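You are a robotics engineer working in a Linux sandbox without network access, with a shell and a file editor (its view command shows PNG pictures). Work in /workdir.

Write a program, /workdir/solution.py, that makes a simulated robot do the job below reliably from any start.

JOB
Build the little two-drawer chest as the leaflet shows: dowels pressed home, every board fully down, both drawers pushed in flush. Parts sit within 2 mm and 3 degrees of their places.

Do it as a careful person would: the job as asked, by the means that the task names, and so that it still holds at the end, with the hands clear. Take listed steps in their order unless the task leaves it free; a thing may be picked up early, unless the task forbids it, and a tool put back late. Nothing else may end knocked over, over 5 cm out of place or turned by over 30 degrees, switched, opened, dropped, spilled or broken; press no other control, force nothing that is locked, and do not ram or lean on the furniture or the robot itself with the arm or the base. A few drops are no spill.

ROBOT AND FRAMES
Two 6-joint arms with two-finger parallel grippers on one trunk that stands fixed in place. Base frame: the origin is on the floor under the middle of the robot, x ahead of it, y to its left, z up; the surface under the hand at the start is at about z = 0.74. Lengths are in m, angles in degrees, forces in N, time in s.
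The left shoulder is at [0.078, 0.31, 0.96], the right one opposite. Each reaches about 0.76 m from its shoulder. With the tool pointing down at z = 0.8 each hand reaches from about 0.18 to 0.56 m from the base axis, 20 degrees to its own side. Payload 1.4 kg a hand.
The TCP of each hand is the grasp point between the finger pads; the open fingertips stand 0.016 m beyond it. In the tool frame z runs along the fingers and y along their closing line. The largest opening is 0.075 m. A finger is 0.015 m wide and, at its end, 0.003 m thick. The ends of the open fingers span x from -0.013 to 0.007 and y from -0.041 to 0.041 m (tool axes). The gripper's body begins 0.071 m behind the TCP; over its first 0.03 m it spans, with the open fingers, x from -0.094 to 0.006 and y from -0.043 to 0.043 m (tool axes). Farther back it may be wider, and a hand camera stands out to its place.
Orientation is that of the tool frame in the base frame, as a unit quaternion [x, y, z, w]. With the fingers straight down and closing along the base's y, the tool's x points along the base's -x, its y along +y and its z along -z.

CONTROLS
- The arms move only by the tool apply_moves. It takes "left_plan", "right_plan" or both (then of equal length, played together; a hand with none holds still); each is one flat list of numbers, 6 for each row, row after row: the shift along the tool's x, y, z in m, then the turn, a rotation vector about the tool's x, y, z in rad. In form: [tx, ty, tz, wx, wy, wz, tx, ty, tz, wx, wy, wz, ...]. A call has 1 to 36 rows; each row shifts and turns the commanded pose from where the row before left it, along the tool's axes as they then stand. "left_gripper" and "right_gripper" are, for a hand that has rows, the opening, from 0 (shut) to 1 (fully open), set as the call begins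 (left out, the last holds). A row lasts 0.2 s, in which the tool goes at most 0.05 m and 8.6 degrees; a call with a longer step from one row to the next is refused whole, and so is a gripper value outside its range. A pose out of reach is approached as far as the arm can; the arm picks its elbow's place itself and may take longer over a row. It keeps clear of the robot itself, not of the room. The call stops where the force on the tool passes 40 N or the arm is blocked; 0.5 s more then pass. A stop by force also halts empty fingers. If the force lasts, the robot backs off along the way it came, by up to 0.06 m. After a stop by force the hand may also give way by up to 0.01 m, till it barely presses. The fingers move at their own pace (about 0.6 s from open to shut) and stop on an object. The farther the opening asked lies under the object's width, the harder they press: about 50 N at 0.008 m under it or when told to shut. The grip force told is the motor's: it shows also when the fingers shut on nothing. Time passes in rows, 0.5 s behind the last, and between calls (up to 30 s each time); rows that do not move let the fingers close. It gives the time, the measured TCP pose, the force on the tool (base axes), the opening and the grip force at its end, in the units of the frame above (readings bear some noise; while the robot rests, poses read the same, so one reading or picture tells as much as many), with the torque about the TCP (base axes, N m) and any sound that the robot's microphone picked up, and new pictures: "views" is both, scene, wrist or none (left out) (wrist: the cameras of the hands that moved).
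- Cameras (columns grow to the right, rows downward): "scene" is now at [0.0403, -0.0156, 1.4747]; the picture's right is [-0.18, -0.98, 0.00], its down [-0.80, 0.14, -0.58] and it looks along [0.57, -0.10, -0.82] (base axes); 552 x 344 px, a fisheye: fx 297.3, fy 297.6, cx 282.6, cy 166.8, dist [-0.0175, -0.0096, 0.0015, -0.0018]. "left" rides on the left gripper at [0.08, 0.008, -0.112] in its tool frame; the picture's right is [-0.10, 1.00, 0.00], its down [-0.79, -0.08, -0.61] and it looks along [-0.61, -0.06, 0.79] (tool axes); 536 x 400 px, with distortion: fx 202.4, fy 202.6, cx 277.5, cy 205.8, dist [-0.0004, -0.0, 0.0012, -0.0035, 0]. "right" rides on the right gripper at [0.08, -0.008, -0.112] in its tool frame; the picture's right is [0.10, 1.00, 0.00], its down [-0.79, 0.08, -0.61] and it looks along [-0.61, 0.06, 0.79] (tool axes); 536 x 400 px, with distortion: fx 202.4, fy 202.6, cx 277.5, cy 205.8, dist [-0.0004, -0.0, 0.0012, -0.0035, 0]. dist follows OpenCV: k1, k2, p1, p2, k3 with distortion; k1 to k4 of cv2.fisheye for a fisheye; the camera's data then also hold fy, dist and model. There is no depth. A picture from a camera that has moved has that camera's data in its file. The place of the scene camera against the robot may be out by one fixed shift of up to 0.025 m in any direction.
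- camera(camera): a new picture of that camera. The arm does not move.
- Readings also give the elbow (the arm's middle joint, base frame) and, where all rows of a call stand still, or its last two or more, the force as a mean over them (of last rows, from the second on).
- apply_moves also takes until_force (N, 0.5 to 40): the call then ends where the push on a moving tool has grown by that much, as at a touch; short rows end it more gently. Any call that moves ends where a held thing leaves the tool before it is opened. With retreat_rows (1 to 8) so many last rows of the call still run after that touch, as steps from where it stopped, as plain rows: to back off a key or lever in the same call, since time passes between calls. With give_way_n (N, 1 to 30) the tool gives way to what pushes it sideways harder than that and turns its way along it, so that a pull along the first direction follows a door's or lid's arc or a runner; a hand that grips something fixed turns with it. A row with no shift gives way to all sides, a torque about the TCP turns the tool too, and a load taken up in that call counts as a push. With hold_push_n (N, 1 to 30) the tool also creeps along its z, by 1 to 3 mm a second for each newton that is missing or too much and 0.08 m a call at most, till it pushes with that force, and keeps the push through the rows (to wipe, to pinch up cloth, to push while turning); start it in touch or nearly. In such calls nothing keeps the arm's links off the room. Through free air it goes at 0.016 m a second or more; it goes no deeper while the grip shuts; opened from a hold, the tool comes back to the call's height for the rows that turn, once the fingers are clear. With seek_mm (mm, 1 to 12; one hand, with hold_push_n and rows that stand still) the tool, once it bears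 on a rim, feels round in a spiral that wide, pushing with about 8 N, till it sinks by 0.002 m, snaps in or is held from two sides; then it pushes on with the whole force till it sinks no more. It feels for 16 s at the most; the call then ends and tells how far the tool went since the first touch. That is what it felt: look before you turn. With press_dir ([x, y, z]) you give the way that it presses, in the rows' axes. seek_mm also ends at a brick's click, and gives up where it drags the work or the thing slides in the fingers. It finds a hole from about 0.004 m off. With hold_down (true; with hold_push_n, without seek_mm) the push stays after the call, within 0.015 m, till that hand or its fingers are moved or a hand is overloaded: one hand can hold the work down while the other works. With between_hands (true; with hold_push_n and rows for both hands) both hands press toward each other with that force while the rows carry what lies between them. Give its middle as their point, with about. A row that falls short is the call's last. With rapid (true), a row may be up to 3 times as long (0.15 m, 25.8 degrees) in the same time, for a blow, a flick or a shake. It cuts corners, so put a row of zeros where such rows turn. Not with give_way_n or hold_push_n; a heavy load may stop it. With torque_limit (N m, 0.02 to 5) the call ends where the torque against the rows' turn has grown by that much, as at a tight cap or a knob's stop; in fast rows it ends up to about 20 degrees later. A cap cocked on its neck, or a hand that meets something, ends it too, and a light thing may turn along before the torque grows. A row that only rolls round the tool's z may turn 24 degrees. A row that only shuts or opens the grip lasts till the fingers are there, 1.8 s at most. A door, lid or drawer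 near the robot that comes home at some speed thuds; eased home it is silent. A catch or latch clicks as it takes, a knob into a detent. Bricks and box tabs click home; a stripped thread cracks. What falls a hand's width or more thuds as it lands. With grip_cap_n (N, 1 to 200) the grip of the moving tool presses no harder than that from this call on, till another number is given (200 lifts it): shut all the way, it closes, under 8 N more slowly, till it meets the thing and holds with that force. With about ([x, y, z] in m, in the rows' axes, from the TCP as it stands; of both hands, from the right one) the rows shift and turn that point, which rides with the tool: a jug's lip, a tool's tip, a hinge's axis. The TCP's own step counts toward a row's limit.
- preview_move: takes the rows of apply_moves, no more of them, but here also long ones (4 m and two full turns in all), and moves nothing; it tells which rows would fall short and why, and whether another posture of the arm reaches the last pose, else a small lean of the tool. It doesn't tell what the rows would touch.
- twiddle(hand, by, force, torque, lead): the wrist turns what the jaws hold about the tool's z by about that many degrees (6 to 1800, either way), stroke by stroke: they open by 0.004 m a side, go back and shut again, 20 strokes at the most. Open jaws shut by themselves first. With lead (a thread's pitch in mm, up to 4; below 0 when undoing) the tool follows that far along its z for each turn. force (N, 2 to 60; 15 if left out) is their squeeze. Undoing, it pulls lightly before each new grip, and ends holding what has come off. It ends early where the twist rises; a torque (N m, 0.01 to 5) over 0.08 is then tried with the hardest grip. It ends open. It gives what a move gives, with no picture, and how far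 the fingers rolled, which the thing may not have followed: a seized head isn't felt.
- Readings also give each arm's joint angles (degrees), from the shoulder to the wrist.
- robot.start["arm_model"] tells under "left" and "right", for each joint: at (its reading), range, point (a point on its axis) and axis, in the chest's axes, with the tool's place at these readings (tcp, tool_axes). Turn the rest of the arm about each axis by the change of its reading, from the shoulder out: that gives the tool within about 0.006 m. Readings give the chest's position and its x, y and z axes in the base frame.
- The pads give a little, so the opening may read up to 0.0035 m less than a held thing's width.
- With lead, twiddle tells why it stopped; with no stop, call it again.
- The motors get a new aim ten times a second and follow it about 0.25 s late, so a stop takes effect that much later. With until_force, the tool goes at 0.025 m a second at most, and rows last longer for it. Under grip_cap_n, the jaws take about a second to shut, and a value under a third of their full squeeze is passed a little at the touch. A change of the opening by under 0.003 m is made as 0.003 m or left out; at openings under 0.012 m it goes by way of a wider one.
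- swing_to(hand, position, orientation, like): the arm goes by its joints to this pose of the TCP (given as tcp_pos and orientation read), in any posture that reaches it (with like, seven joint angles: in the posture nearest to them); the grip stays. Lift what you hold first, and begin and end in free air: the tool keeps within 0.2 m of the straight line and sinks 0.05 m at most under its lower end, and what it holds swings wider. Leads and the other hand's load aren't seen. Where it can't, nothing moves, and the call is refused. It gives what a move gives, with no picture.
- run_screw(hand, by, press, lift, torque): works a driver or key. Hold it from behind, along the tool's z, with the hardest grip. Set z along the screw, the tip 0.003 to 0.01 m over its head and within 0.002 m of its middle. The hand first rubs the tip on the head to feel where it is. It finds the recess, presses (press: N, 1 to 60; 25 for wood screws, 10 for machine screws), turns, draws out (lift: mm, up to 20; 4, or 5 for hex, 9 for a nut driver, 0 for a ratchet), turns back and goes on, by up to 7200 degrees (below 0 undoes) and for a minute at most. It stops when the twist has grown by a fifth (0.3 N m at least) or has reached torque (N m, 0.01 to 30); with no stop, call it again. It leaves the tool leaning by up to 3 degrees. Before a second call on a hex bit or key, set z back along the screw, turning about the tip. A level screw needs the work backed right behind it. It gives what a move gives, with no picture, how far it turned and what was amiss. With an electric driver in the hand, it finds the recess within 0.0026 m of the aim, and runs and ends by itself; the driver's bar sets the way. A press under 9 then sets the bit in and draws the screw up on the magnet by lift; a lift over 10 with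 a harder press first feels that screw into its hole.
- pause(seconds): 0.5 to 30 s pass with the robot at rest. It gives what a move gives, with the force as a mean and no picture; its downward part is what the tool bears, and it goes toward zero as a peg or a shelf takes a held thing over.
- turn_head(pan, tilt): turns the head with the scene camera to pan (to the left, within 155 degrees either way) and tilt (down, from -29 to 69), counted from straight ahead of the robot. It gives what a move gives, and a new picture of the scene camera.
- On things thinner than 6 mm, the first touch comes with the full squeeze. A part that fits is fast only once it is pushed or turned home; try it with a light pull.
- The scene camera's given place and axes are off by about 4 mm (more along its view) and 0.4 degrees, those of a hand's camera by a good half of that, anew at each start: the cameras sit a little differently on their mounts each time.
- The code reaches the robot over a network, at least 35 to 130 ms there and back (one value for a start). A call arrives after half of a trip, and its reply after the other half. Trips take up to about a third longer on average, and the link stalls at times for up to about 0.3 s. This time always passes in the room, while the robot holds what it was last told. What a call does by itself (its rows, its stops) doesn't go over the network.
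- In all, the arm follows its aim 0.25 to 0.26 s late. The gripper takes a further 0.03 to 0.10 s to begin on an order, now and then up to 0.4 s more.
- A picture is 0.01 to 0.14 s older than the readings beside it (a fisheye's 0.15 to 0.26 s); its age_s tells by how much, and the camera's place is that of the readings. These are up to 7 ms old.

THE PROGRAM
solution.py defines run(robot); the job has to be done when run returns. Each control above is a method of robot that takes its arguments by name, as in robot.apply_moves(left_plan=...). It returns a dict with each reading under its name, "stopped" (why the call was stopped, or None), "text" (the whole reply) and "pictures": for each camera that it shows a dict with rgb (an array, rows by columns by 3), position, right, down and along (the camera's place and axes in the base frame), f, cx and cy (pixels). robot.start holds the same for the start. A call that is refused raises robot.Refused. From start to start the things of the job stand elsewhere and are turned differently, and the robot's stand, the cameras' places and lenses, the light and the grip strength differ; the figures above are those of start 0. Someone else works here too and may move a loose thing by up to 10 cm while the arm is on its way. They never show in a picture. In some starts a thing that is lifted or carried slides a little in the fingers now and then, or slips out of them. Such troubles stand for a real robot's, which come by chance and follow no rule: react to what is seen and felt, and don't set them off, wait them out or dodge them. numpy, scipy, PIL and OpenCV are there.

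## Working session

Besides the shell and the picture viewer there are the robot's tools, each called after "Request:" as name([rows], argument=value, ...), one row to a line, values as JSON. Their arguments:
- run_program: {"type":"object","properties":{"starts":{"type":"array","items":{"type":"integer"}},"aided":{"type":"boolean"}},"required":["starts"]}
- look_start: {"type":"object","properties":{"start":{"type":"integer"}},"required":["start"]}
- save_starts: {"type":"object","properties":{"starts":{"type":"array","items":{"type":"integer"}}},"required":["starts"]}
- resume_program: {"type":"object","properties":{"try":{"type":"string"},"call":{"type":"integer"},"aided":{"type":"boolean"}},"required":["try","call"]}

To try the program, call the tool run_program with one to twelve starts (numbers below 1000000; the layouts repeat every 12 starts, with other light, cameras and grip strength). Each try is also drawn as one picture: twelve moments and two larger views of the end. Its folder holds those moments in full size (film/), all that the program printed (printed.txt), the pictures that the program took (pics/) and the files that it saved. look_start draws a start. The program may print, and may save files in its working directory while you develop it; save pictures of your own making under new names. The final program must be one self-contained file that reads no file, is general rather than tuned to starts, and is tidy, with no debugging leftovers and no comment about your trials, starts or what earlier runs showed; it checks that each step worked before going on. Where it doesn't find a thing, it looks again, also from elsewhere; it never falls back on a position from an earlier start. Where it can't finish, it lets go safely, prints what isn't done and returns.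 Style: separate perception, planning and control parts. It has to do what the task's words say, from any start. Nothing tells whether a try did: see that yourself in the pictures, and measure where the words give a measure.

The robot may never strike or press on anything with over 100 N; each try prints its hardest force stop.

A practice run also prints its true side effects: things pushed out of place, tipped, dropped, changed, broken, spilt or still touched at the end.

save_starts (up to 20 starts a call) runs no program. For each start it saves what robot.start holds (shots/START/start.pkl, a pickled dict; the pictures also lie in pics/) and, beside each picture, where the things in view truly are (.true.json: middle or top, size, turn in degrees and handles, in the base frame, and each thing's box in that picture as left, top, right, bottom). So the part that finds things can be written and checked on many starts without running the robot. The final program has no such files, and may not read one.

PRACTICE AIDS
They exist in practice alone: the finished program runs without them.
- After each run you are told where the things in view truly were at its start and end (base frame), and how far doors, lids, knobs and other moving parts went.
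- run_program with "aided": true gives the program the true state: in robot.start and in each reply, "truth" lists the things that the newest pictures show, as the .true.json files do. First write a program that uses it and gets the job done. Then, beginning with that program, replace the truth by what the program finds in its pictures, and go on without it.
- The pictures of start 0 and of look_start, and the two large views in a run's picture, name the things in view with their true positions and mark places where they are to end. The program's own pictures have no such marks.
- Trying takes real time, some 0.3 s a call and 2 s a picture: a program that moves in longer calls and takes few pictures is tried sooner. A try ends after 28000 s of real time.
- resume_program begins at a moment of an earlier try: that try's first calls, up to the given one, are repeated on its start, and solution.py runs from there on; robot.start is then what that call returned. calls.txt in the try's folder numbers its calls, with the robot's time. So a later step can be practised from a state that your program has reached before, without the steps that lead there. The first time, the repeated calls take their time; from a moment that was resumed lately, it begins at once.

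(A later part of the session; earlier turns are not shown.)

```bash
cd /workdir; cat src/d_vision.py src/e_calibration.py
```

```text
# ======================================================================================
# Perception: pictures, outlines of the parts in them, and fits of poses to the outlines
# ======================================================================================

# Usual log brightness and log red/blue ratio of each material; unknown for OTHER.
TINT = np.array([[np.nan, np.nan], [0, 0.05], [-0.8, -0.45], [-0.4, 0.6], [-0.4, 0.3],
                 [-1.6, 0.05], [-1.2, 0.65], [-0.15, 0.0]])
BOX_EDGES = [(axis, a, b) for axis in range(3) for a in (0, 1) for b in (0, 1)]


class Picture:
    """One picture, its lens, and the camera's pose in the board frame."""

    def __init__(self, data, hand=None):
        self.hand = hand
        self.rgb = data['rgb'].astype(np.float32)
        self.size = np.array(self.rgb.shape[1::-1])
        self.focal = np.array([data['f'], data.get('fy', data['f'])])
        self.centre = np.array([data['cx'], data['cy']])
        self.dist = np.r_[data.get('dist', ()), np.zeros(5)][:5]
        self.fisheye = data.get('model') == 'fisheye'
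        u, _, v = np.linalg.svd(np.array([data['right'], data['down'], data['along']]).T)
        self.given = pose(data['position'], u @ v)
        self.pose = self.given
        self.cov = self.solids = self.free = self.outline = self.counts = None
        self.blockers, self.sound = [], False

    def bend(self, xy):
        r2 = np.sum(xy * xy, axis=-1, keepdims=True)
        if self.fisheye:
            r = np.sqrt(r2) + 1e-12
            angle = np.arctan(r)
            return xy * angle * np.polyval(np.r_[self.dist[3::-1], 1], angle ** 2) / r
        k1, k2, p1, p2, k3 = self.dist
        p = np.array([p2, p1])
        return xy * (1 + r2 * (k1 + r2 * (k2 + r2 * k3)) + 2 * (xy @ p)[..., None]) + p * r2

    def project(self, points):
        """Pixels and depths of points of the board frame."""
        local = (points - self.pose[:3, 3]) @ self.pose[:3, :3]
        depth = local[..., 2]
        xy = np.clip(local[..., :2] / np.maximum(depth, 1e-4)[..., None], -8, 8)
        return self.bend(xy) * self.focal + self.centre, depth

    def rays(self, pixels):
        """Directions through pixels, scaled to unit depth."""
        bent = (np.asarray(pixels, float) - self.centre) / self.focal
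        if self.fisheye:
            r = np.linalg.norm(bent, axis=-1, keepdims=True) + 1e-12
            angle = r
            for _ in range(4):
                angle = r / np.polyval(np.r_[self.dist[3::-1], 1], angle ** 2)
            xy = bent * np.tan(np.minimum(angle, 1.5)) / r
        else:
            xy = bent
            for _ in range(3):
                xy = xy + bent - self.bend(xy)
        return np.concatenate([xy, np.ones_like(xy[..., :1])], axis=-1) @ self.pose[:3, :3].T

    def on_level(self, pixels, z):
        rays = self.rays(pixels)
        return self.pose[:3, 3] + rays * ((z - self.pose[2, 3]) / rays[..., 2:])

    def inside(self, pixels, margin=2):
        return np.all((pixels > margin) & (pixels < self.size - 1 - margin), axis=-1)

    def sample(self, pixels, image=None):
        image = self.rgb if image is None else image
        flat = pixels.reshape(-1, pixels.shape[-2], 2).astype(np.float32)
        values = cv2.remap(image, flat, None, cv2.INTER_LINEAR, borderMode=cv2.BORDER_REPLICATE)
        return values.reshape(pixels.shape[:-1] + image.shape[2:])


class Solids:
    """The boxes of some parts as they stand, for rays and distances."""

    def __init__(self, parts, bulk=True):
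        rows = [(part, lo, hi, colour) for part in parts for lo, hi, colour in part.boxes + part.bulk * bulk]
        self.parts = [row[0] for row in rows]
        self.axes = np.array([part.pose[:3, :3] for part in self.parts]).reshape(-1, 3, 3)
        self.middle = np.array([apply(part.pose, (lo + hi) / 2) for part, lo, hi, _ in rows]).reshape(-1, 3)
        self.half = np.array([(hi - lo) / 2 for _, lo, hi, _ in rows]).reshape(-1, 3)
        self.colour = np.array([row[3] for row in rows] + [OTHER])

    def cast(self, origin, rays):
        """For each ray the depth of the first hit, the box (-1 for none) and its face."""
        shape = rays.shape[:-1]
        rays = rays.reshape(-1, 3).astype(np.float32)
        start = np.einsum('bji,bj->bi', self.axes, origin - self.middle)
        enters, leave = [], np.inf
        for axis in range(3):
            slope = 1 / (rays @ self.axes[:, :, axis].T.astype(np.float32) + np.float32(1e-9))
            middle = -start[:, axis].astype(np.float32) * slope
            reach = self.half[:, axis].astype(np.float32) * np.abs(slope)
            enters.append(middle - reach)
            leave = np.minimum(leave, middle + reach)
        enter = np.maximum(np.maximum(enters[0], enters[1]), enters[2])
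        enter[(enter > leave) | (enter < 0.02)] = np.inf
        box = enter.argmin(axis=1)
        row = np.arange(len(box))
        depth = enter[row, box]
        face = np.argmax([e[row, box] for e in enters], axis=0)
        none = np.isinf(depth)
        return depth.reshape(shape), np.where(none, -1, box).reshape(shape), np.where(none, 0, face).reshape(shape)

    def distance(self, points, far=0.04, steep=1.0):
        """Signed distance of each point from the nearest box, up to a limit; heights count steep times."""
        flat = points.reshape(-1, 3).astype(np.float32)
        order = np.argsort(flat[:, 1])
        x, y, z = ordered = np.ascontiguousarray(flat[order].T)
        least = np.full(len(flat), far, np.float32)
        reach = np.einsum('bij,bj->bi', np.abs(self.axes), self.half) + far
        low, high = self.middle - reach, self.middle + reach
        for b in np.flatnonzero(np.all((high > ordered.min(axis=1)) & (low < ordered.max(axis=1)), axis=1)):
            i, j = np.searchsorted(y, np.float32([low[b, 1], high[b, 1]]))
            near = i + np.flatnonzero((z[i:j] < high[b, 2]) & (x[i:j] > low[b, 0]) & (x[i:j] < high[b, 0]))
            beyond = np.abs(self.axes[b].T @ (ordered[:, near] - self.middle[b][:, None])) - self.half[b][:, None]
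            beyond[np.abs(self.axes[b, 2]).argmax()] *= steep
            outside = np.sqrt(np.square(np.maximum(beyond, 0)).sum(axis=0))
            least[near] = np.minimum(least[near], outside + np.minimum(beyond.max(axis=0), 0))
        result = np.empty_like(least)
        result[order] = least
        return result.reshape(points.shape[:-1])


def box_pieces(picture, part):
    """Short pieces (from, to) of the box edges of a part that face the camera."""
    eye = apply(inverse(part.pose), picture.pose[:3, 3])
    lines = []
    for lo, hi, _ in part.boxes:
        ends = (lo, hi)
        facing = (eye < lo, eye > hi)
        for axis, a, b in BOX_EDGES:
            i, j = (axis + 1) % 3, (axis + 2) % 3
            if facing[a][i] or facing[b][j]:
                line = np.array([lo, hi])
                line[:, i], line[:, j] = ends[a][i], ends[b][j]
                lines.append(line)
    if not lines:
        return np.zeros((0, 2, 3))
    lines = apply(part.pose, np.array(lines))
    share = np.linspace(0, 1, 41)
    pixels, depth = picture.project(lines[:, :1] + share[:, None] * (lines[:, 1:] - lines[:, :1]))
    seen = picture.inside(pixels, -10) & (depth > 0.02)
    lengths = np.linalg.norm(np.diff(pixels, axis=1), axis=2) * (seen[:, 1:] & seen[:, :-1])
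    pieces = [np.zeros((0, 2, 3))]
    for line, run in zip(lines, np.c_[np.zeros(len(lines)), np.cumsum(lengths, axis=1)]):
        if run[-1] > 7:
            cuts = np.interp(np.linspace(1.5, run[-1] - 1.5, int(run[-1] / 16) + 2), run, share)
            points = line[0] + cuts[:, None] * (line[1] - line[0])
            pieces.append(np.stack([points[:-1], points[1:]], axis=1))
    return np.concatenate(pieces)


def round_pieces(picture, points):
    """Short pieces of the outline of a convex round piece, with its inside on their left."""
    pixels, depth = picture.project(points)
    if depth.min() < 0.02 or not picture.inside(pixels).any():
        return np.zeros((0, 2, 3))
    hull = cv2.convexHull(pixels.astype(np.float32), clockwise=True, returnPoints=False)[:, 0]
    hull = np.r_[hull, hull[0]]
    run = np.r_[0, np.cumsum(np.linalg.norm(np.diff(pixels[hull], axis=0), axis=1))]
    if run[-1] < 11:
        return np.zeros((0, 2, 3))
    middles = np.linspace(0, run[-1], max(6, int(run[-1] / 4)), endpoint=False)
    at = (middles[:, None] + [-0.8, 0.8]) % run[-1]
    return np.stack([np.interp(at, run, points[hull, axis]) for axis in range(3)], axis=-1)


class Outline:
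    """The pieces of outline that a picture should show, and the edges found near each."""

    def __init__(self, picture, parts, solids, reach):
        pieces, owner, colour = [np.zeros((0, 2, 3))], [], []
        for index, part in enumerate(parts):
            if part.edges:
                groups = [(round_pieces(picture, apply(part.pose, points)), c) for points, c in part.rounds]
                for found, c in groups + [(box_pieces(picture, part), -1)]:
                    pieces.append(found)
                    owner += [index] * len(found)
                    colour += [c] * len(found)
        pieces, owner, colour = np.concatenate(pieces), np.array(owner, int), np.array(colour, int)
        pixels, depth = picture.project(pieces)
        along = unit(pixels[:, 1] - pixels[:, 0] + 1e-9)
        normal = np.c_[-along[:, 1], along[:, 0]]
        across = pixels[:, :, None] + np.array([-2.6, -0.8, 0.8, 2.6])[:, None] * normal[:, None, None]
        hit, box, face = solids.cast(picture.pose[:3, 3], picture.rays(across))
        label, seen = box * 3 + face, solids.colour[box]
        is_round = colour >= 0
        hidden = hit < (depth * 0.96 - 0.002)[:, :, None]
        grazing = picture.focal[0] * 0.06
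        near = np.abs(hit - depth[:, :, None]) < depth[:, :, None] / grazing
        index_of = {id(part): index for index, part in enumerate(parts)}
        own = np.array([index_of.get(id(part), -1) for part in solids.parts] + [-1])[box] == owner[:, None, None]
        step = (label[:, :, 1] != label[:, :, 2]) & np.any((own & near)[:, :, 1:3], axis=2)
        flush = (face[:, :, 1] == face[:, :, 2]) & (seen[:, :, 1] == seen[:, :, 2]) & np.all(near[:, :, 1:3], axis=2)
        step &= ~(flush & np.all(own[:, :, 1:3], axis=2))
        contrast = seen[:, :, 1] != seen[:, :, 2]
        alone = (label[:, :, 0] == label[:, :, 1]) & (label[:, :, 2] == label[:, :, 3])
        plain = (seen[:, :, 0] == seen[:, :, 1]) & (seen[:, :, 2] == seen[:, :, 3])
        good_box = np.all(step & (alone | (contrast & plain)), axis=1) & np.all(seen[:, 0] == seen[:, 1], axis=1)
        covered = hit < (depth - 0.0006 - depth / picture.focal[0])[:, :, None]
        sunk = np.any(covered[:, :, 1], axis=1) & (colour != BLACK)
        good_round = ~sunk & ~np.any(hidden[:, :, :2] | (hidden & ~own)[:, :, 2:], axis=(1, 2))
        keep = np.where(is_round, good_round, good_box) & np.all(picture.inside(pixels, 4), axis=1)
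        sides = np.c_[np.where(is_round, colour, seen[:, 0, 1]), seen[:, 0, 2]]

        self.picture, self.owner, self.sides = picture, owner[keep], sides[keep]
        self.pixels, self.normal, self.points = pixels[keep], normal[keep], pieces[keep].mean(axis=1)
        self.noise = np.where(is_round, 0.5, np.where(np.all(alone & contrast, axis=1), 0.3, 0.55))[keep]
        moved = picture.project(self.points[:, None] + np.vstack([np.zeros(3), 1e-4 * np.eye(3)]))[0]
        self.slope = np.einsum('nij,nj->ni', moved[:, 1:] - moved[:, :1], self.normal) / 1e-4
        self.offsets, self.weights = self.search(reach) if keep.any() else (np.zeros((0, 3)), np.zeros((0, 3)))

    def search(self, reach):
        """The three likeliest edges across each piece: their offsets in pixels and their weights."""
        steps = np.arange(-reach - 2, reach + 2.1, 0.5)
        share = np.linspace(0, 1, 7)[:, None]
        line = self.pixels[:, :1] + share * (self.pixels[:, 1:] - self.pixels[:, :1])
        profile = self.picture.sample(line[:, :, None] + steps[:, None] * self.normal[:, None, None]).mean(axis=1)
        change = profile[:, 3:] + profile[:, 2:-1] - profile[:, 1:-2] - profile[:, :-3]
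        strength = np.sqrt(np.square(change).mean(axis=2)) / 2
        before, middle, after = strength[:, :-2], strength[:, 1:-1], strength[:, 2:]
        fine = 0.25 * (after - before) / np.maximum(2 * middle - before - after, 1e-3)
        offsets = (steps[2:-3] + 0.25) + np.clip(fine, -0.25, 0.25)
        logs = np.log(profile + 12)
        jump = logs[:, :-5] - logs[:, 5:]
        light, tint = jump.mean(axis=2), jump[..., 0] - jump[..., 2]
        expected = TINT[self.sides[:, 0]] - TINT[self.sides[:, 1]]
        misfit = np.square((light - expected[:, :1]) / 0.6) + np.square((tint - 0.8 * expected[:, 1:]) / 0.28)
        match = np.where(np.isnan(misfit), 0.4, 0.04 + np.exp(-0.5 * np.nan_to_num(misfit)))
        weights = np.where((middle >= before) & (middle > after), match * middle ** 2 / (middle ** 2 + 36), 0)
        best = np.argsort(-weights * (1 - 0.3 * np.abs(offsets) / reach), axis=1)[:, :4]
        return np.take_along_axis(offsets, best, 1), np.take_along_axis(weights, best, 1)

    def jacobian(self, T):
        """Pixels that each piece moves for a step of a frame T that carries it."""
        return np.c_[self.slope @ T[:3, :3], np.cross(self.points - T[:3, 3], self.slope) @ T[:3, :3]]


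def agreement(offsets, weights, moved, width):
    """Weight of each found edge when the pieces have moved so far."""
    return weights * np.exp(-0.5 * np.square((offsets - moved[..., None]) / width))


def solve_offsets(J, offsets, weights, noise, mean, cov, widths, starts):
    """The robust step that lays the pieces on their edges, and its information matrix."""
    prior = np.linalg.inv(cov)
    trials = [np.zeros(len(mean))]
    if starts:
        draws = np.random.default_rng(0).standard_normal((starts, len(mean))) @ np.linalg.cholesky(cov).T + mean
        scores = agreement(offsets, weights, draws @ J.T, widths[0]).max(axis=2).sum(axis=1)
        trials += list(draws[np.argsort(-scores)[:5]])
    best = None
    rows = np.arange(len(J))
    for step in trials:
        for width in widths:
            for _ in range(2):
                support = agreement(offsets, weights, J @ step, width)
                choice = support.argmax(axis=1)
                trust = support[rows, choice] / (support.sum(axis=1) + 0.12)
                scale = trust / (noise ** 2 + max(width - 0.7, 0) ** 2)
                information = J.T @ (J * scale[:, None])
                step = np.linalg.solve(information + prior, J.T @ (scale * offsets[rows, choice]) + prior @ mean)
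        score = 3 * trust.sum() - 0.5 * (step - mean) @ prior @ (step - mean)
        if best is None or score > best[0]:
            best = score, step, information, trust
    return best[1:]


def fit(pictures, parts, free=(), blockers=()):
    """Adjusts the pictures' cameras and the free parts to the edges; all need a covariance.

    A held part rides on the camera of its hand.  Returns for each part the number of pieces
    of outline that were looked for and the number found.
    """
    blocks = list(pictures) + list(free)
    cameras = {picture.hand: picture for picture in pictures}
    carrier = {id(part): cameras.get(part.hand) if part.hand else None for part in list(parts) + list(blockers)}
    size = 6 * len(blocks)
    cov = np.zeros((size, size))
    for i, block in enumerate(blocks):
        cov[6 * i:6 * i + 6, 6 * i:6 * i + 6] = block.cov
    total = np.zeros(size)
    reach = None
    for round_number in range(4):
        solids = Solids(list(parts) + list(blockers), bulk=False)
        outlines = [Outline(picture, parts, solids, reach or 4) for picture in pictures]
        J = np.zeros((sum(len(o.owner) for o in outlines), size))
        first = 0
        for outline in outlines:
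            rows = slice(first, first + len(outline.owner))
            first = rows.stop
            for i, block in enumerate(blocks):
                rides = np.array([part is block or carrier[id(part)] is block for part in parts], float)
                sign = rides[outline.owner] - (block is outline.picture)
                J[rows, 6 * i:6 * i + 6] = sign[:, None] * outline.jacobian(block.pose)
        owner = np.concatenate([o.owner for o in outlines])
        if len(J) == 0:
            trust, information = np.zeros(0), 0
            break
        if reach is None:
            doubts = np.sqrt(np.sum(J @ cov * J, axis=1))
            doubt = max(np.percentile(doubts[owner == i], 80) for i in np.unique(owner))
            reach = int(np.clip(2.5 * doubt + 2, 4, 36))
            for outline in outlines:
                if reach > 4 and len(outline.owner):
                    outline.offsets, outline.weights = outline.search(reach)
        offsets, weights, noise = (np.concatenate([getattr(o, key) for o in outlines])
                                   for key in ('offsets', 'weights', 'noise'))
        widths = np.geomspace(np.clip(reach / 4, 1.2, 4), 0.7, 3 if reach <= 4 else 5)
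        starts = 0 if reach <= 5 else min(25 * reach, 600)
        step, information, trust = solve_offsets(J, offsets, weights, noise, -total, cov, widths, starts)
        total += step
        for i, block in enumerate(blocks):
            before, block.pose = block.pose, block.pose @ step_pose(step[6 * i:6 * i + 6])
            for part in list(parts) + list(blockers):
                if carrier[id(part)] is block:
                    part.pose = block.pose @ inverse(before) @ part.pose
        moved = np.abs(J @ step).max()
        if moved < 0.7 and reach <= 6:
            break
        reach = 4 if moved < 8 else 6
    after = np.linalg.inv(information + np.linalg.inv(cov))
    for i, block in enumerate(blocks):
        block.cov = after[6 * i:6 * i + 6, 6 * i:6 * i + 6]
    first = 0
    for outline in outlines:
        outline.trust = trust[first:first + len(outline.owner)]
        outline.picture.outline = outline
        first += len(outline.owner)
    return {part: (int(np.sum(owner == i)), int(np.sum(trust[owner == i] > 0.4))) for i, part in enumerate(parts)}


def refine(pictures, parts, free, blockers):
    """Fits, but keeps only what the edges bear out.  Returns the parts that were found."""
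    before = {part: (part.pose, part.cov) for part in free}
    for part in free:
        part.cov = part.cov + spread(0.1, 0.1, 0.1, 0.05, 0.05, 0.05)
    counts = fit(pictures, parts, free, blockers)
    seen = [part for part, (looked, found) in counts.items() if found >= max(6, 0.5 * looked)]
    for picture in pictures:
        picture.sound = np.sum(picture.outline.trust > 0.4) >= max(6, 0.5 * len(picture.outline.trust))
        picture.counts = counts
    for part in free:
        if part not in seen:
            part.pose, part.cov = before[part]
    return seen


class Calibration:
    """Learns from the pictures where the hands truly are for given joint readings.

    A Kalman filter holds the board's pose in the base frame and, for each arm, a shift and a
    tilt of its base, joint offsets, sag, play, the camera's seat and a slowly changing rest.
    """

    BOARD = 4
    ARM = 35
    REST = np.r_[[0.15 * DEG] * 6, [0.4 * MM] * 3]
    PRIOR = np.r_[[12 * MM] * 3, [0.4 * DEG] * 2, np.array([1, 2, 2, 3, 2.5, 3.5]) * DEG, [0.7 * DEG] * 3,
                  [0.06 * DEG] * 6, [1.5 * MM] * 3, [0.2 * DEG] * 3, REST]
    PLAY = np.array([-0.03, -0.09, 0, -0.05, -0.1, -0.13]) * DEG
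    NOISE = spread(0.15, 0.15, 0.15, 0.05, 0.05, 0.05)

    def __init__(self, seats):
        self.seat = seats
        self.fingers = {hand: inverse(seats[hand]) for hand in HANDS}
        self.state = np.zeros(self.BOARD + 2 * self.ARM)
        self.cov = np.diag(np.square(np.r_[np.zeros(self.BOARD), self.PRIOR, self.PRIOR]))

    def span(self, hand):
        first = self.BOARD + self.ARM * HANDS.index(hand)
        return slice(first, first + self.ARM)

    def board(self, state=None):
        """The board's pose in the base frame."""
        state = self.state if state is None else state
        return pose(state[:3], rot_z(state[3]))

    def set_board(self, T, shift, turn):
        self.state[:self.BOARD] = *T[:3, 3], heading(T)
        self.doubt_board(shift, turn, lift=shift / 2)

    def doubt_board(self, shift, turn, lift=0.0):
        self.cov[:self.BOARD, :self.BOARD] += np.diag(np.square([shift, shift, lift, turn]))

    def terms(self, hand, state):
        """Board frame from the arm's own frame, and the camera's seat on the tool."""
        a = state[self.span(hand)]
        base = pose(SHOULDER[hand] + a[:3] + a[32:], rot_about([a[3], a[4], 0])) @ pose(-SHOULDER[hand])
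        return inverse(self.board(state)) @ base, self.seat[hand] @ step_pose(a[20:26])

    def offsets(self, hand, q, sense, state):
        a = state[self.span(hand)]
        upper, fore, tool = np.sin([q[..., 1], q[..., 1] + q[..., 2] - FOREARM_BEND, q[..., 1:4].sum(axis=-1)])
        sag = np.stack([0 * upper, a[11] * (upper + fore), a[12] * fore, a[13] * tool, 0 * upper, 0 * upper], axis=-1)
        return a[5:11] + sag + (self.PLAY + a[14:20]) * sense + a[26:32]

    def camera(self, hand, q, sense, state=None):
        state = self.state if state is None else state
        frame, seat = self.terms(hand, state)
        true = q + self.offsets(hand, q, sense, state)
        return frame @ (forward(true, hand) if true.ndim == 1 else np.array([forward(t, hand) for t in true])) @ seat

    def tool(self, hand, q, sense=0.0):
        """True pose of the fingers in the board frame, at one or many sets of readings."""
        return self.camera(hand, q, sense) @ self.fingers[hand]

    def joints(self, hand, tools, sense=0.0):
        """The readings at which the fingers are at one or many poses of the board frame."""
        frame, seat = self.terms(hand, self.state)
        true = backward(inverse(frame) @ tools @ inverse(seat @ self.fingers[hand]), hand)
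        return true - self.offsets(hand, true - self.state[self.span(hand)][5:11], sense, self.state)

    def travelled(self, hand, angle):
        """The unexplained rest of the error fades and is renewed as the joints travel."""
        rest = np.arange(len(self.state))[self.span(hand)][26:]
        keep = np.exp(-0.04 - angle / (25 * DEG))
        self.state[rest] *= keep
        self.cov[rest] *= keep
        self.cov[:, rest] *= keep
        self.cov[rest, rest] += (1 - keep ** 2) * self.REST ** 2

    def expect(self, hand, q, sense):
        """The camera's pose, its covariance, and how it depends on the state."""
        T = self.camera(hand, q, sense)
        H = np.zeros((6, len(self.state)))
        back = inverse(T)
        for i in np.r_[:self.BOARD, self.span(hand)]:
            state = self.state.copy()
            state[i] += 1e-6
            D = back @ self.camera(hand, q, sense, state)
            H[:, i] = np.array([D[0, 3], D[1, 3], D[2, 3], D[2, 1], D[0, 2], D[1, 0]]) / 1e-6
        return T, H @ self.cov @ H.T + self.NOISE, H

    def learn(self, hand, q, sense, picture):
        """Takes in a camera pose that was fitted with the expected one as its prior."""
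        T, S, H = self.expect(hand, q, sense)
        gain = self.cov @ H.T @ np.linalg.inv(S)
        self.state += gain @ step_between(T, picture.pose)
        self.state += gain @ step_between(self.camera(hand, q, sense), picture.pose) * (np.trace(S[3:, 3:]) > DEG ** 2)
        values, vectors = np.linalg.eigh(S - picture.cov)
        self.cov -= gain @ (vectors * np.maximum(values, 0)) @ vectors.T @ gain.T
        self.cov = (self.cov + self.cov.T) / 2
```

```bash
cd /workdir; cat src/f_search.py src/g_grips.py
```

```text
def log_colours(picture):
    """Log colours of a picture, with its white taken as zero."""
    rgb = cv2.GaussianBlur(picture.rgb, (0, 0), 0.7)
    light = rgb.mean(axis=2)
    bright = (light > np.percentile(light, 85)) & (rgb.max(axis=2) < 250)
    white = np.median(rgb[bright], axis=0) if bright.sum() > 200 else np.full(3, 240.0)
    return np.log((rgb + 6) / (white + 6)).astype(np.float32)


def find_board(picture, level):
    """The board's rough pose in the base frame, from its blue in a scene picture; or None."""
    r, g, b = cv2.split(log_colours(picture))
    blue = ((b - r > 0.22) & (b - g > 0.04) & (g - r > 0.04) & (b > -2.2)).astype(np.float32)
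    white = ((r > -0.3) & (b > -0.3)).astype(np.float32)
    x, y = np.meshgrid(np.arange(-0.2, 0.21, 0.012), np.arange(-0.378, 0.39, 0.012))
    x, y = x.ravel(), y.ravel()
    inside = (np.abs(x) < 0.18) & (np.abs(y) < 0.35)
    slab = (np.abs(y) < 0.12) & ((np.abs(x - 0.085) < 0.055) | (np.abs(x + 0.1) < 0.055))
    points = np.c_[x, y, np.where(slab, np.where(x > 0, 0.017, 0.04), 0.0)]
    wants_blue = np.where(inside, np.where(slab, -1.0, 1.0), -1.5)

    def score(places):
        turns = np.array([rot_z(a) for a in places[:, 2]])
        world = np.einsum('nij,pj->npi', turns, points) + np.c_[places[:, :2], np.full(len(places), level)][:, None]
        pixels = picture.project(world)[0]
        return picture.sample(pixels, blue) @ wants_blue + 0.5 * picture.sample(pixels, white) @ slab

    places = np.array(list(itertools.product(np.arange(0.3, 0.72, 0.03), np.arange(-0.3, 0.41, 0.03), [-0.15, 0, 0.15])))
    best = places[score(places).argmax()]
    for size in (0.012, 0.006, 0.003):
        steps = np.arange(-2, 3) * size
        places = best + np.array(list(itertools.product(steps, steps, 4 * steps)))
        scores = score(places)
        best = places[scores.argmax()]
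    return pose([best[0], best[1], level], rot_z(best[2])) if scores.max() > 0.12 * inside.sum() else None


def ramp(values, low, high):
    return np.clip((values - low) / (high - low), 0, 1)


@functools.lru_cache(4)
def likeness(picture):
    """How much each pixel looks like wood (first layer) and like a drawer's pink front (second)."""
    r, g, b = cv2.split(log_colours(picture))
    lit = ramp(r, -2.7, -2.2)
    wood = ramp(r - b, 0.15, 0.36) * ramp(g - b, 0.07, 0.2) * lit
    pink = ramp(r - g, 0.09, 0.18) * ramp((r - g) - 1.6 * (g - b), -0.03, 0.06) * ramp(g - b, -0.36, -0.24) * lit
    return np.dstack([wood, pink])


def sight(picture, points):
    """How well a picture shows each point: 0 if hidden or outside, 1 if near and in the open."""
    if picture.free is None:
        grid = np.stack(np.meshgrid(*(np.arange(0, n, 3) for n in picture.size)), axis=-1)
        depth = picture.solids.cast(picture.pose[:3, 3], picture.rays(grid))[0]
        picture.free = cv2.erode(np.minimum(depth, 9).astype(np.float32), np.ones((2, 2)))
    pixels, depth = picture.project(points)
    cells = np.clip(np.nan_to_num(pixels / 3 + 1), 0, np.array(picture.free.shape[::-1]) - 1).astype(int)
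    seen = picture.inside(pixels, 6) & (depth > 0.04) & (picture.free[cells[..., 1], cells[..., 0]] > depth - 0.002)
    return pixels, seen * np.minimum(1, picture.focal[0] * 0.0009 / np.maximum(depth, 0.01)) ** 2


def plan_view(pictures, points):
    """The likeness at a grid of points, averaged over the pictures that see them, and its weight."""
    total, weight = np.zeros(points.shape[:-1] + (2,), np.float32), np.zeros(points.shape[:-1], np.float32)
    for picture in pictures:
        pixels, seen = sight(picture, points)
        total += picture.sample(pixels, likeness(picture)) * seen[..., None]
        weight += seen
    return total / (weight[..., None] + 1e-3), weight


def stencil(boxes, angle, cell, radius):
    """A mask of rectangles (x0, x1, y0, y1 in millimetres), turned about the middle of the mask."""
    steps = np.arange(-radius, radius + 1) * cell / MM
    x, y = np.meshgrid(steps, steps, indexing='ij')
    u, v = x * np.cos(angle) + y * np.sin(angle), y * np.cos(angle) - x * np.sin(angle)
    soft = cell / MM / 2
    return np.max([ramp(np.minimum(np.minimum(u - x0, x1 - u), np.minimum(v - y0, y1 - v)), -soft, soft)
                   for x0, x1, y0, y1 in boxes], axis=0).astype(np.float32)


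def cover(values, known, mask, usual):
    """Mean of the known values under a mask, at each place; the usual value stands for the rest."""
    share = cv2.filter2D((known * (values - usual)).astype(np.float32), -1, mask / mask.sum())
    return usual + share


def peaks(scores, least, apart, count):
    """Places (turn, row, column) of the best scores, each some cells apart from the better ones."""
    best, found = scores.max(axis=0), []
    while len(found) < count and best.max() > least:
        i, j = np.unravel_index(best.argmax(), best.shape)
        found.append((scores[:, i, j].argmax(), i, j))
        best[max(i - apart, 0):i + apart + 1, max(j - apart, 0):j + apart + 1] = -np.inf
    return found


def field(cell, area):
    """A grid of points over an area (x0, x1, y0, y1) of the board's plane."""
    x, y = np.meshgrid(np.arange(*area[:2], cell), np.arange(*area[2:], cell), indexing='ij')
    return np.stack([x, y, 0 * x], axis=-1)


def resting_places(parts, cell, area):
    """A grid of points where the middle of a lying dowel could be, and which of them are open to one."""
    points = field(cell, area)
    height, closed = np.full(points.shape[:-1], -1.0), np.zeros(points.shape[:-1], bool)
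    for part in parts:
        local = apply(inverse(part.pose), points + [0, 0, part.pose[2, 3]])[..., :2]
        for lo, hi, colour in part.boxes + [box for box in part.bulk if box[2] == OTHER]:
            over = np.all((local >= lo[:2]) & (local <= hi[:2]), axis=-1)
            height = np.where(over, np.maximum(height, part.pose[2, 3] + hi[2]), height)
            closed |= over & (part.name == 'drawer')
    points[..., 2] = np.maximum(height, TABLE * MM) + 0.0045
    return points, (height > -0.5) & (height < 0.045) & ~closed


def drawer_evidence(picture, area):
    """Rays of a picture that reach the board's level in the area, and what their pixels look like."""
    pixels = np.stack(np.meshgrid(*(np.arange(0, n, 2) for n in picture.size)), axis=-1).reshape(-1, 2)
    points = picture.on_level(pixels, 0.002)
    near = np.all((points[:, :2] > np.array(area[0::2]) - [0, 0.1]) & (points[:, :2] < np.array(area[1::2]) + 0.1), axis=1)
    pixels = pixels[near & (sight(picture, points)[1] > 0)]
    return picture.pose[:3, 3], picture.rays(pixels), likeness(picture)[pixels[:, 1], pixels[:, 0]]


def drawer_match(evidence, places):
    """How well a drawer at each place (x, y, turn) explains the wood and pink pixels."""
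    eye, rays, like = evidence
    c, s = np.cos(places[:, 2:]), np.sin(places[:, 2:])
    dx, dy = eye[0] - places[:, :1], eye[1] - places[:, 1:2]
    start = [c * dx + s * dy + 0.06, c * dy - s * dx, eye[2]]
    slope = [1 / (v + 1e-9) for v in (c * rays[:, 0] + s * rays[:, 1], c * rays[:, 1] - s * rays[:, 0], rays[:, 2])]

    def meet(*box):
        ends = [[(box[2 * i + j] * MM - start[i]) * slope[i] for j in (0, 1)] for i in range(3)]
        enter = [np.minimum(*pair) for pair in ends]
        first = np.maximum(np.maximum(enter[0], enter[1]), enter[2])
        last = np.minimum(np.minimum(np.maximum(*ends[0]), np.maximum(*ends[1])), np.maximum(*ends[2]))
        return np.where(first < last, first, np.inf), first > enter[2]

    front, (body, through_wall) = meet(0, 8, -55, 55, 0, 73)[0], meet(8, 119, -50, 50, 0, 63)
    pink = np.isfinite(front) & ~(through_wall & (body < front))
    wood = np.isfinite(body) & ~pink
    return pink @ (2 * like[:, 1] + 0.2 * like[:, 0] - 0.6) + wood @ (like[:, 0] + 0.2 * like[:, 1] - 0.45)


def spot_drawer(picture, area):
    """The pose at which a drawer best explains what the known things do not; or None."""
    eye, rays, like = drawer_evidence(picture, area)
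    spots = (eye + rays * (0.04 - eye[2]) / rays[:, 2:])[:, :2]
    middles = field(0.014, area).reshape(-1, 3)[:, :2]
    filled = np.array([like[np.abs(spots - middle).max(axis=1) < 0.04].sum() for middle in middles])
    middles = middles[np.argsort(-filled)[:80]]
    near = np.abs(spots[:, None] - middles).max(axis=2).min(axis=1) < 0.11
    places = np.array([[x, y, a] for x, y in middles for a in np.arange(0, 360, 15) * DEG])
    for size in (0.006, 0.004, 0.002, 0):
        scores = np.concatenate([drawer_match((eye, rays[near], like[near]), batch)
                                 for batch in np.array_split(places, len(places) // 60 + 1)])
        best = places[np.argsort(-scores)[:8]]
        places = np.repeat(best, 25, axis=0) + np.random.default_rng(0).normal(size=(200, 3)) * [size, size, 14 * size]
        places = np.vstack([best, places])
    return pose([*best[0, :2], 0], rot_z(best[0, 2])) @ pose([-0.06, 0, 0]) if scores.max() > 60 else None


def spot_dowels(pictures, parts, area):
    """Poses at which a dowel may stand in the holder or lie on one of the parts or on the table."""
    found = []
    for x, y in HOLDER_HOLES:
        shaft = np.array([[[x, y, z] for z in (19, 22, 25, 28, 30)]]) * MM
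        like, weight = plan_view(pictures, shaft)
        if weight.min() > 0.1 and like[..., 0].mean() > 0.5:
            found.append(pose((x * MM, y * MM, 0.018)))
    cell, angles = 0.0015, np.arange(0, 180, 12) * DEG
    points, open_ = resting_places(parts, cell, area)
    like, weight = plan_view(pictures, points)
    known = (weight > 0.05) & open_
    ring = [(-13, 13, 8, 11), (-13, 13, -11, -8), (19, 23, -5, 5), (-23, -19, -5, 5)]
    scores = np.array([cover(like[..., 0], known, stencil([(-13, 13, -2.5, 2.5)], angle, cell, 16), 0.2)
                       - 0.7 * cover(like[..., 0], known, stencil(ring, angle, cell, 16), 0.1) for angle in angles])
    return found + [pose(points[i, j], rot_z(angles[k]) @ rot_y(np.pi / 2)) for k, i, j in peaks(scores, 0.36, 4, 16)]


def stands_out(picture, dowel):
    """Whether a picture shows wood within the outline of a dowel, and something else all round it."""
    pixels, depth = picture.project(apply(dowel.pose, dowel.rounds[0][0]))
    shape = np.zeros(picture.rgb.shape[:2], np.uint8)
    cv2.fillConvexPoly(shape, cv2.convexHull(np.round(16 * pixels).astype(np.int32)), 1, shift=4)
    away = cv2.distanceTransform(1 - shape, cv2.DIST_L2, 3) * depth.mean() / picture.focal[0]
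    wood, shares = likeness(picture)[..., 0], []
    for area, inner in ((shape > 0, True), ((away > 0.002) & (away < 0.0045), False)):
        rows, columns = np.nonzero(area)
        if len(rows) < 12:
            return False
        hit, box, _ = picture.solids.cast(picture.pose[:3, 3], picture.rays(np.c_[columns, rows]))
        telling = hit > depth.mean() - 0.004 if inner else ~np.isin(picture.solids.colour[box], (WOOD, PINK))
        if telling.mean() < 0.4:
            return False
        shares.append(wood[rows, columns][telling].mean())
    return shares[0] > 0.5 and shares[1] < 0.22


def confirm(picture, part, others):
    """Fits a newly spotted part to one picture, and tells if its outline is there."""
    place, cov = picture.pose, picture.cov
    picture.cov = spread(0.1, 0.1, 0.1, 0.03, 0.03, 0.03)
    seen = refine([picture], [part], [part], others + picture.blockers)
    picture.pose, picture.cov = place, cov
    return bool(seen) and picture.counts[part][1] >= 8


def spot_fingers(picture, width, at):
    """How far the open fingers stand from their expected pose in the camera's frame; or None."""
    view = copy.copy(picture)
    view.pose, view.cov = np.eye(4), spread(0.01, 0.01, 0.01, 0.001, 0.001, 0.001)
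    tips = make_fingertips(width, at)
    tips.cov = spread(2.5, 2, 2.5, 0.2, 0.2, 0.2)
    body = Part('body', HAND_BOXES[:1], at=at, edges=False)
    return step_between(at, tips.pose) if refine([view], [tips], [tips], [body]) else None


# ======================================================================================
# Planning: ways to hold the parts
# ======================================================================================

TIP_CORNERS = np.array([[FINGER_FRONT, 0, 16], [FINGER[0, 1], 0, 16]]) * MM
TIP_MIDDLE = TIP_CORNERS.mean(axis=0)
FLIP = pose(R=rot_x(np.pi))
DOWEL_END = np.array([0, 0, 0.015])
PAD_DEPTH = 0.0033
NUDGE = 0.025
# For each tilt of the hand, the middle and the half length of the pad's stretch that meets a lying dowel.
PAD_CHORD = np.array([(-28, -8, 8), (-15, -2.9, 8.6), (0, -1.7, 7.6), (15, 0.4, 6.3), (30, 3.8, 3.8), (45, 6, 3.3)])


class Grips:
    """Tool poses in some part's frame, with their merits, the hand's opening and the width to be held."""

    def __init__(self, opening, options, width=0.0):
        self.opening, self.options, self.width = opening, options, width
        self.tools = np.reshape([tool for tool, _ in options], (-1, 4, 4))
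        self.merits = np.array([merit for _, merit in options])

    def __add__(self, more):
        return Grips(self.opening, self.options + more.options, self.width)

    def only(self, wanted):
        return Grips(self.opening, list(itertools.compress(self.options, wanted)), self.width)


def tips_at(point, R, x, opening=0.0):
    """The tool pose with this x of the fingertips over a point and their lowest corner level with it."""
    over = R @ [x, 0, TIP]
    lowest = (TIP_CORNERS @ R[2]).min() - abs(R[2, 1]) * (opening / 2 + FINGER[0, 2] * MM)
    return pose(point - np.r_[over[:2], lowest], R)


def axial_grip(lean, overlap):
    """Pose in the tool frame of a dowel that is held by so much of its length, with its z pointing out."""
    R = rot_y(lean)
    pad = TIP_MIDDLE - [0.002, 0, 0.007]
    return pose(pad + R[:, 2] * (((TIP_CORNERS - pad) @ R[:, 2]).max() + DOWEL_END[2] - overlap), R)


def spun(T, count=24):
    """A pose turned about its own z by equal steps."""
    return np.array([T @ pose(R=rot_z(a)) for a in np.linspace(0, 2 * np.pi, count, endpoint=False)])


def stands(dowel):
    return abs(dowel.pose[2, 2]) > 0.8


def standing_grips(point, overlap, leans):
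    """Ways to hold a dowel by its upper end while it stands with its middle at a point; the first lean is the best."""
    return Grips(0.02, [(tool, -abs(lean - leans[0]) / 5) for lean in leans
                        for tool in spun(pose(point) @ FLIP) @ inverse(axial_grip(lean * DEG, overlap))])


def free_end_grips(place):
    """Ways to take a lying dowel that leave one of its ends free."""
    middle, axis = place[:3, 3], place[:3, 2]
    turns = [(way, tilt, tool_axes(np.arctan2(way[1], way[0]), tilt * DEG)) for way in (axis, -axis) for tilt in (0, 8, 16)]
    return Grips(0.018, [(tips_at(middle + 0.0045 * way - [0, 0, PAD_DEPTH], R, FINGER_FRONT * MM), -abs(tilt - 5) / 20)
                         for way, tilt, R in turns])


def plumb(tool, grip, foot):
    """The tool pose near a given one at which the held dowel stands upright with its foot at a point."""
    axis = tool[:3, :3] @ grip[:3, 2]
    turn = np.cross(axis, [0, 0, -1])
    R = rot_about(turn / np.sinc(np.arccos(np.clip(-axis[2], -1, 1)) / np.pi)) @ tool[:3, :3]
    return pose(foot - R @ apply(grip, DOWEL_END), R)


def clamped(grip, lengthwise):
    """A dowel's pose in the tool frame once the shut fingers have drawn it in line, with z toward its free end."""
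    axis = np.array([0.0, 1, 0]) if lengthwise else unit(grip[:3, 2] * [1, 0, 1])
    middle = grip[:3, 3] * [1, 0, 1]
    axis = axis if axis @ (middle - TIP_MIDDLE + [0.002, 0, 0.004]) >= 0 else -axis
    across = np.array([1.0, 0, 0]) if lengthwise else np.array([axis[2], 0, -axis[0]])
    return pose(middle, np.c_[across, np.cross(axis, across), axis])


def squeeze_grip(dowel, settings):
    """Any closing of the fingers on a lying dowel: its tool pose, opening, tolerance and merit.

    The settings are the azimuth, tilt and lean of the hand, the dowel's offsets along and across
    the pads, and the spare opening.
    """
    azimuth, tilt, lean, along, across, spare = settings
    R = rot_z(azimuth) @ rot_x(lean) @ tool_axes(0, tilt)
    axis = np.abs(dowel.pose[:3, 2] @ rot_z(azimuth))
    skew = np.arctan2(axis[1], axis[0])
    opening = 0.008 * axis[0] + 0.029 * axis[1] + spare
    middle, half = (np.interp(tilt / DEG, PAD_CHORD[:, 0], PAD_CHORD[:, i]) * MM for i in (1, 2))
    point = dowel.pose[:3, 3] + rot_z(azimuth) @ [along, across, -PAD_DEPTH]
    tolerance = min(spare / 2 - abs(across) + 0.001, half - abs(along) + 0.001 + 0.008 * axis[0] ** 2)
    shallow = abs(np.sin(lean)) * (opening / 2 + 0.003 + 0.015 * axis[1])
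    merit = -np.interp(skew / DEG, [0, 25, 50, 70, 90], [0, 0.4, 2, 1.5, 0.2]) - abs(tilt) - (shallow / 0.0014) ** 2
    return tips_at(point, R, middle, opening), opening, tolerance, merit - abs(along) / 0.012


def nudge_stroke(dowel, azimuth, tilt, roll):
    """The pose from which the shut fingers' straight edge pushes a lying dowel, and the way it pushes."""
    R = tool_axes(azimuth, tilt, roll)
    way = unit(R[:, 0] * [1, 1, 0])
    start = dowel.pose[:3, 3] - way * (0.01 + 0.012 * abs(dowel.pose[:3, 2] @ way))
    behind = 0.005 * np.sin(tilt) * R[:, 2] * [1, 1, 0]
    return tips_at(start + behind - [0, 0, 0.003], R, FINGER_FRONT * MM), way


def wall_grips(start, end, depth, width, best=0.5, tilts=(-24, -12, 0, 12, 20, 28, 36)):
    """Ways to take a wall from above, between two points of its upper edge; all lengths in millimetres."""
    start, end = np.array(start) * MM, np.array(end) * MM
    length = np.linalg.norm(end - start)
    options = []
    for way in (end - start, start - end):
        for tilt in tilts:
            R = tool_axes(np.arctan2(way[1], way[0]), tilt * DEG)
            for share in np.linspace(0, 1, 2 * int(length / 0.025) + 1):
                point = start + share * (end - start) - [0, 0, depth * MM]
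                options.append((pose(point - R @ TIP_MIDDLE, R), -abs(tilt - 8) / 20 - abs(share - best) * length / 0.04))
    return Grips((width + 11) * MM, options, width * MM)


def touches(point, way, tilts=(0, 10, 20, 30)):
    """Ways to put the tips of the shut fingers to a point, for pushing along a direction."""
    turns = [tool_axes(azimuth * DEG, tilt * DEG, roll * DEG)
             for azimuth in range(-90, 91, 15) for tilt in tilts for roll in (-90, -45, 0, 45, 90)]
    return Grips(0.0, [(pose(point - R @ TIP_MIDDLE - way * np.abs(R[:, 0] @ way) * 0.006, R), 8 * (R[:, 2] @ way - 1)) for R in turns])


def front_touches(point):
    """Ways to lay the broad end of the shut fingers across a point of the chest's front."""
    turns = [(tool_axes(0, tilt * DEG, roll * DEG), tilt) for tilt in (22, 28, 34, 40, 46) for roll in (-90, 90)]
    edges = [TIP_MIDDLE + [0, np.sign(R[0, 1]) * FINGER[0, 2] * MM, 0] for R, _ in turns]
    return Grips(0.0, [(pose(point - R @ edge, R), -abs(tilt - 30) / 20) for (R, tilt), edge in zip(turns, edges)])


UPRIGHT_GRIPS = wall_grips((-31, 0, 75), (19, 0, 75), 20, 15)
BACK_GRIPS = wall_grips((-100, 0, 73), (100, 0, 73), 18, 3, tilts=(-12, 0, 12, 20, 28, 34, 40))
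TOP_GRIPS = wall_grips((61.5, -60, 40), (61.5, 60, 40), 20, 12)
FRONT_GRIPS = wall_grips((4, -25, 73), (4, 25, 73), 18, 8)
DRAWER_GRIPS = (FRONT_GRIPS + wall_grips((116.2, -25, 63), (116.2, 25, 63), 18, 5)
                + wall_grips((35, -52.6, 63), (85, -52.6, 63), 18, 5) + wall_grips((35, 52.6, 63), (85, 52.6, 63), 18, 5))
# What each hand can take hold of to slide the work board: the dowel holder, and the pairs of clips.
HANDLES = {'right': [wall_grips((-105, HOLDER_Y, 11.3), (105, HOLDER_Y, 11.3), 8, 30, tilts=(0, 10, 20, 30))],
           'left': [wall_grips((side * x, y, 16), (side * x + 1, y, 16), 7, 2 * half + 12, tilts=(0, 6, 12, 16, 20, 24))
                    for y, x, half in RACKS for side in (-1, 1)]}
```

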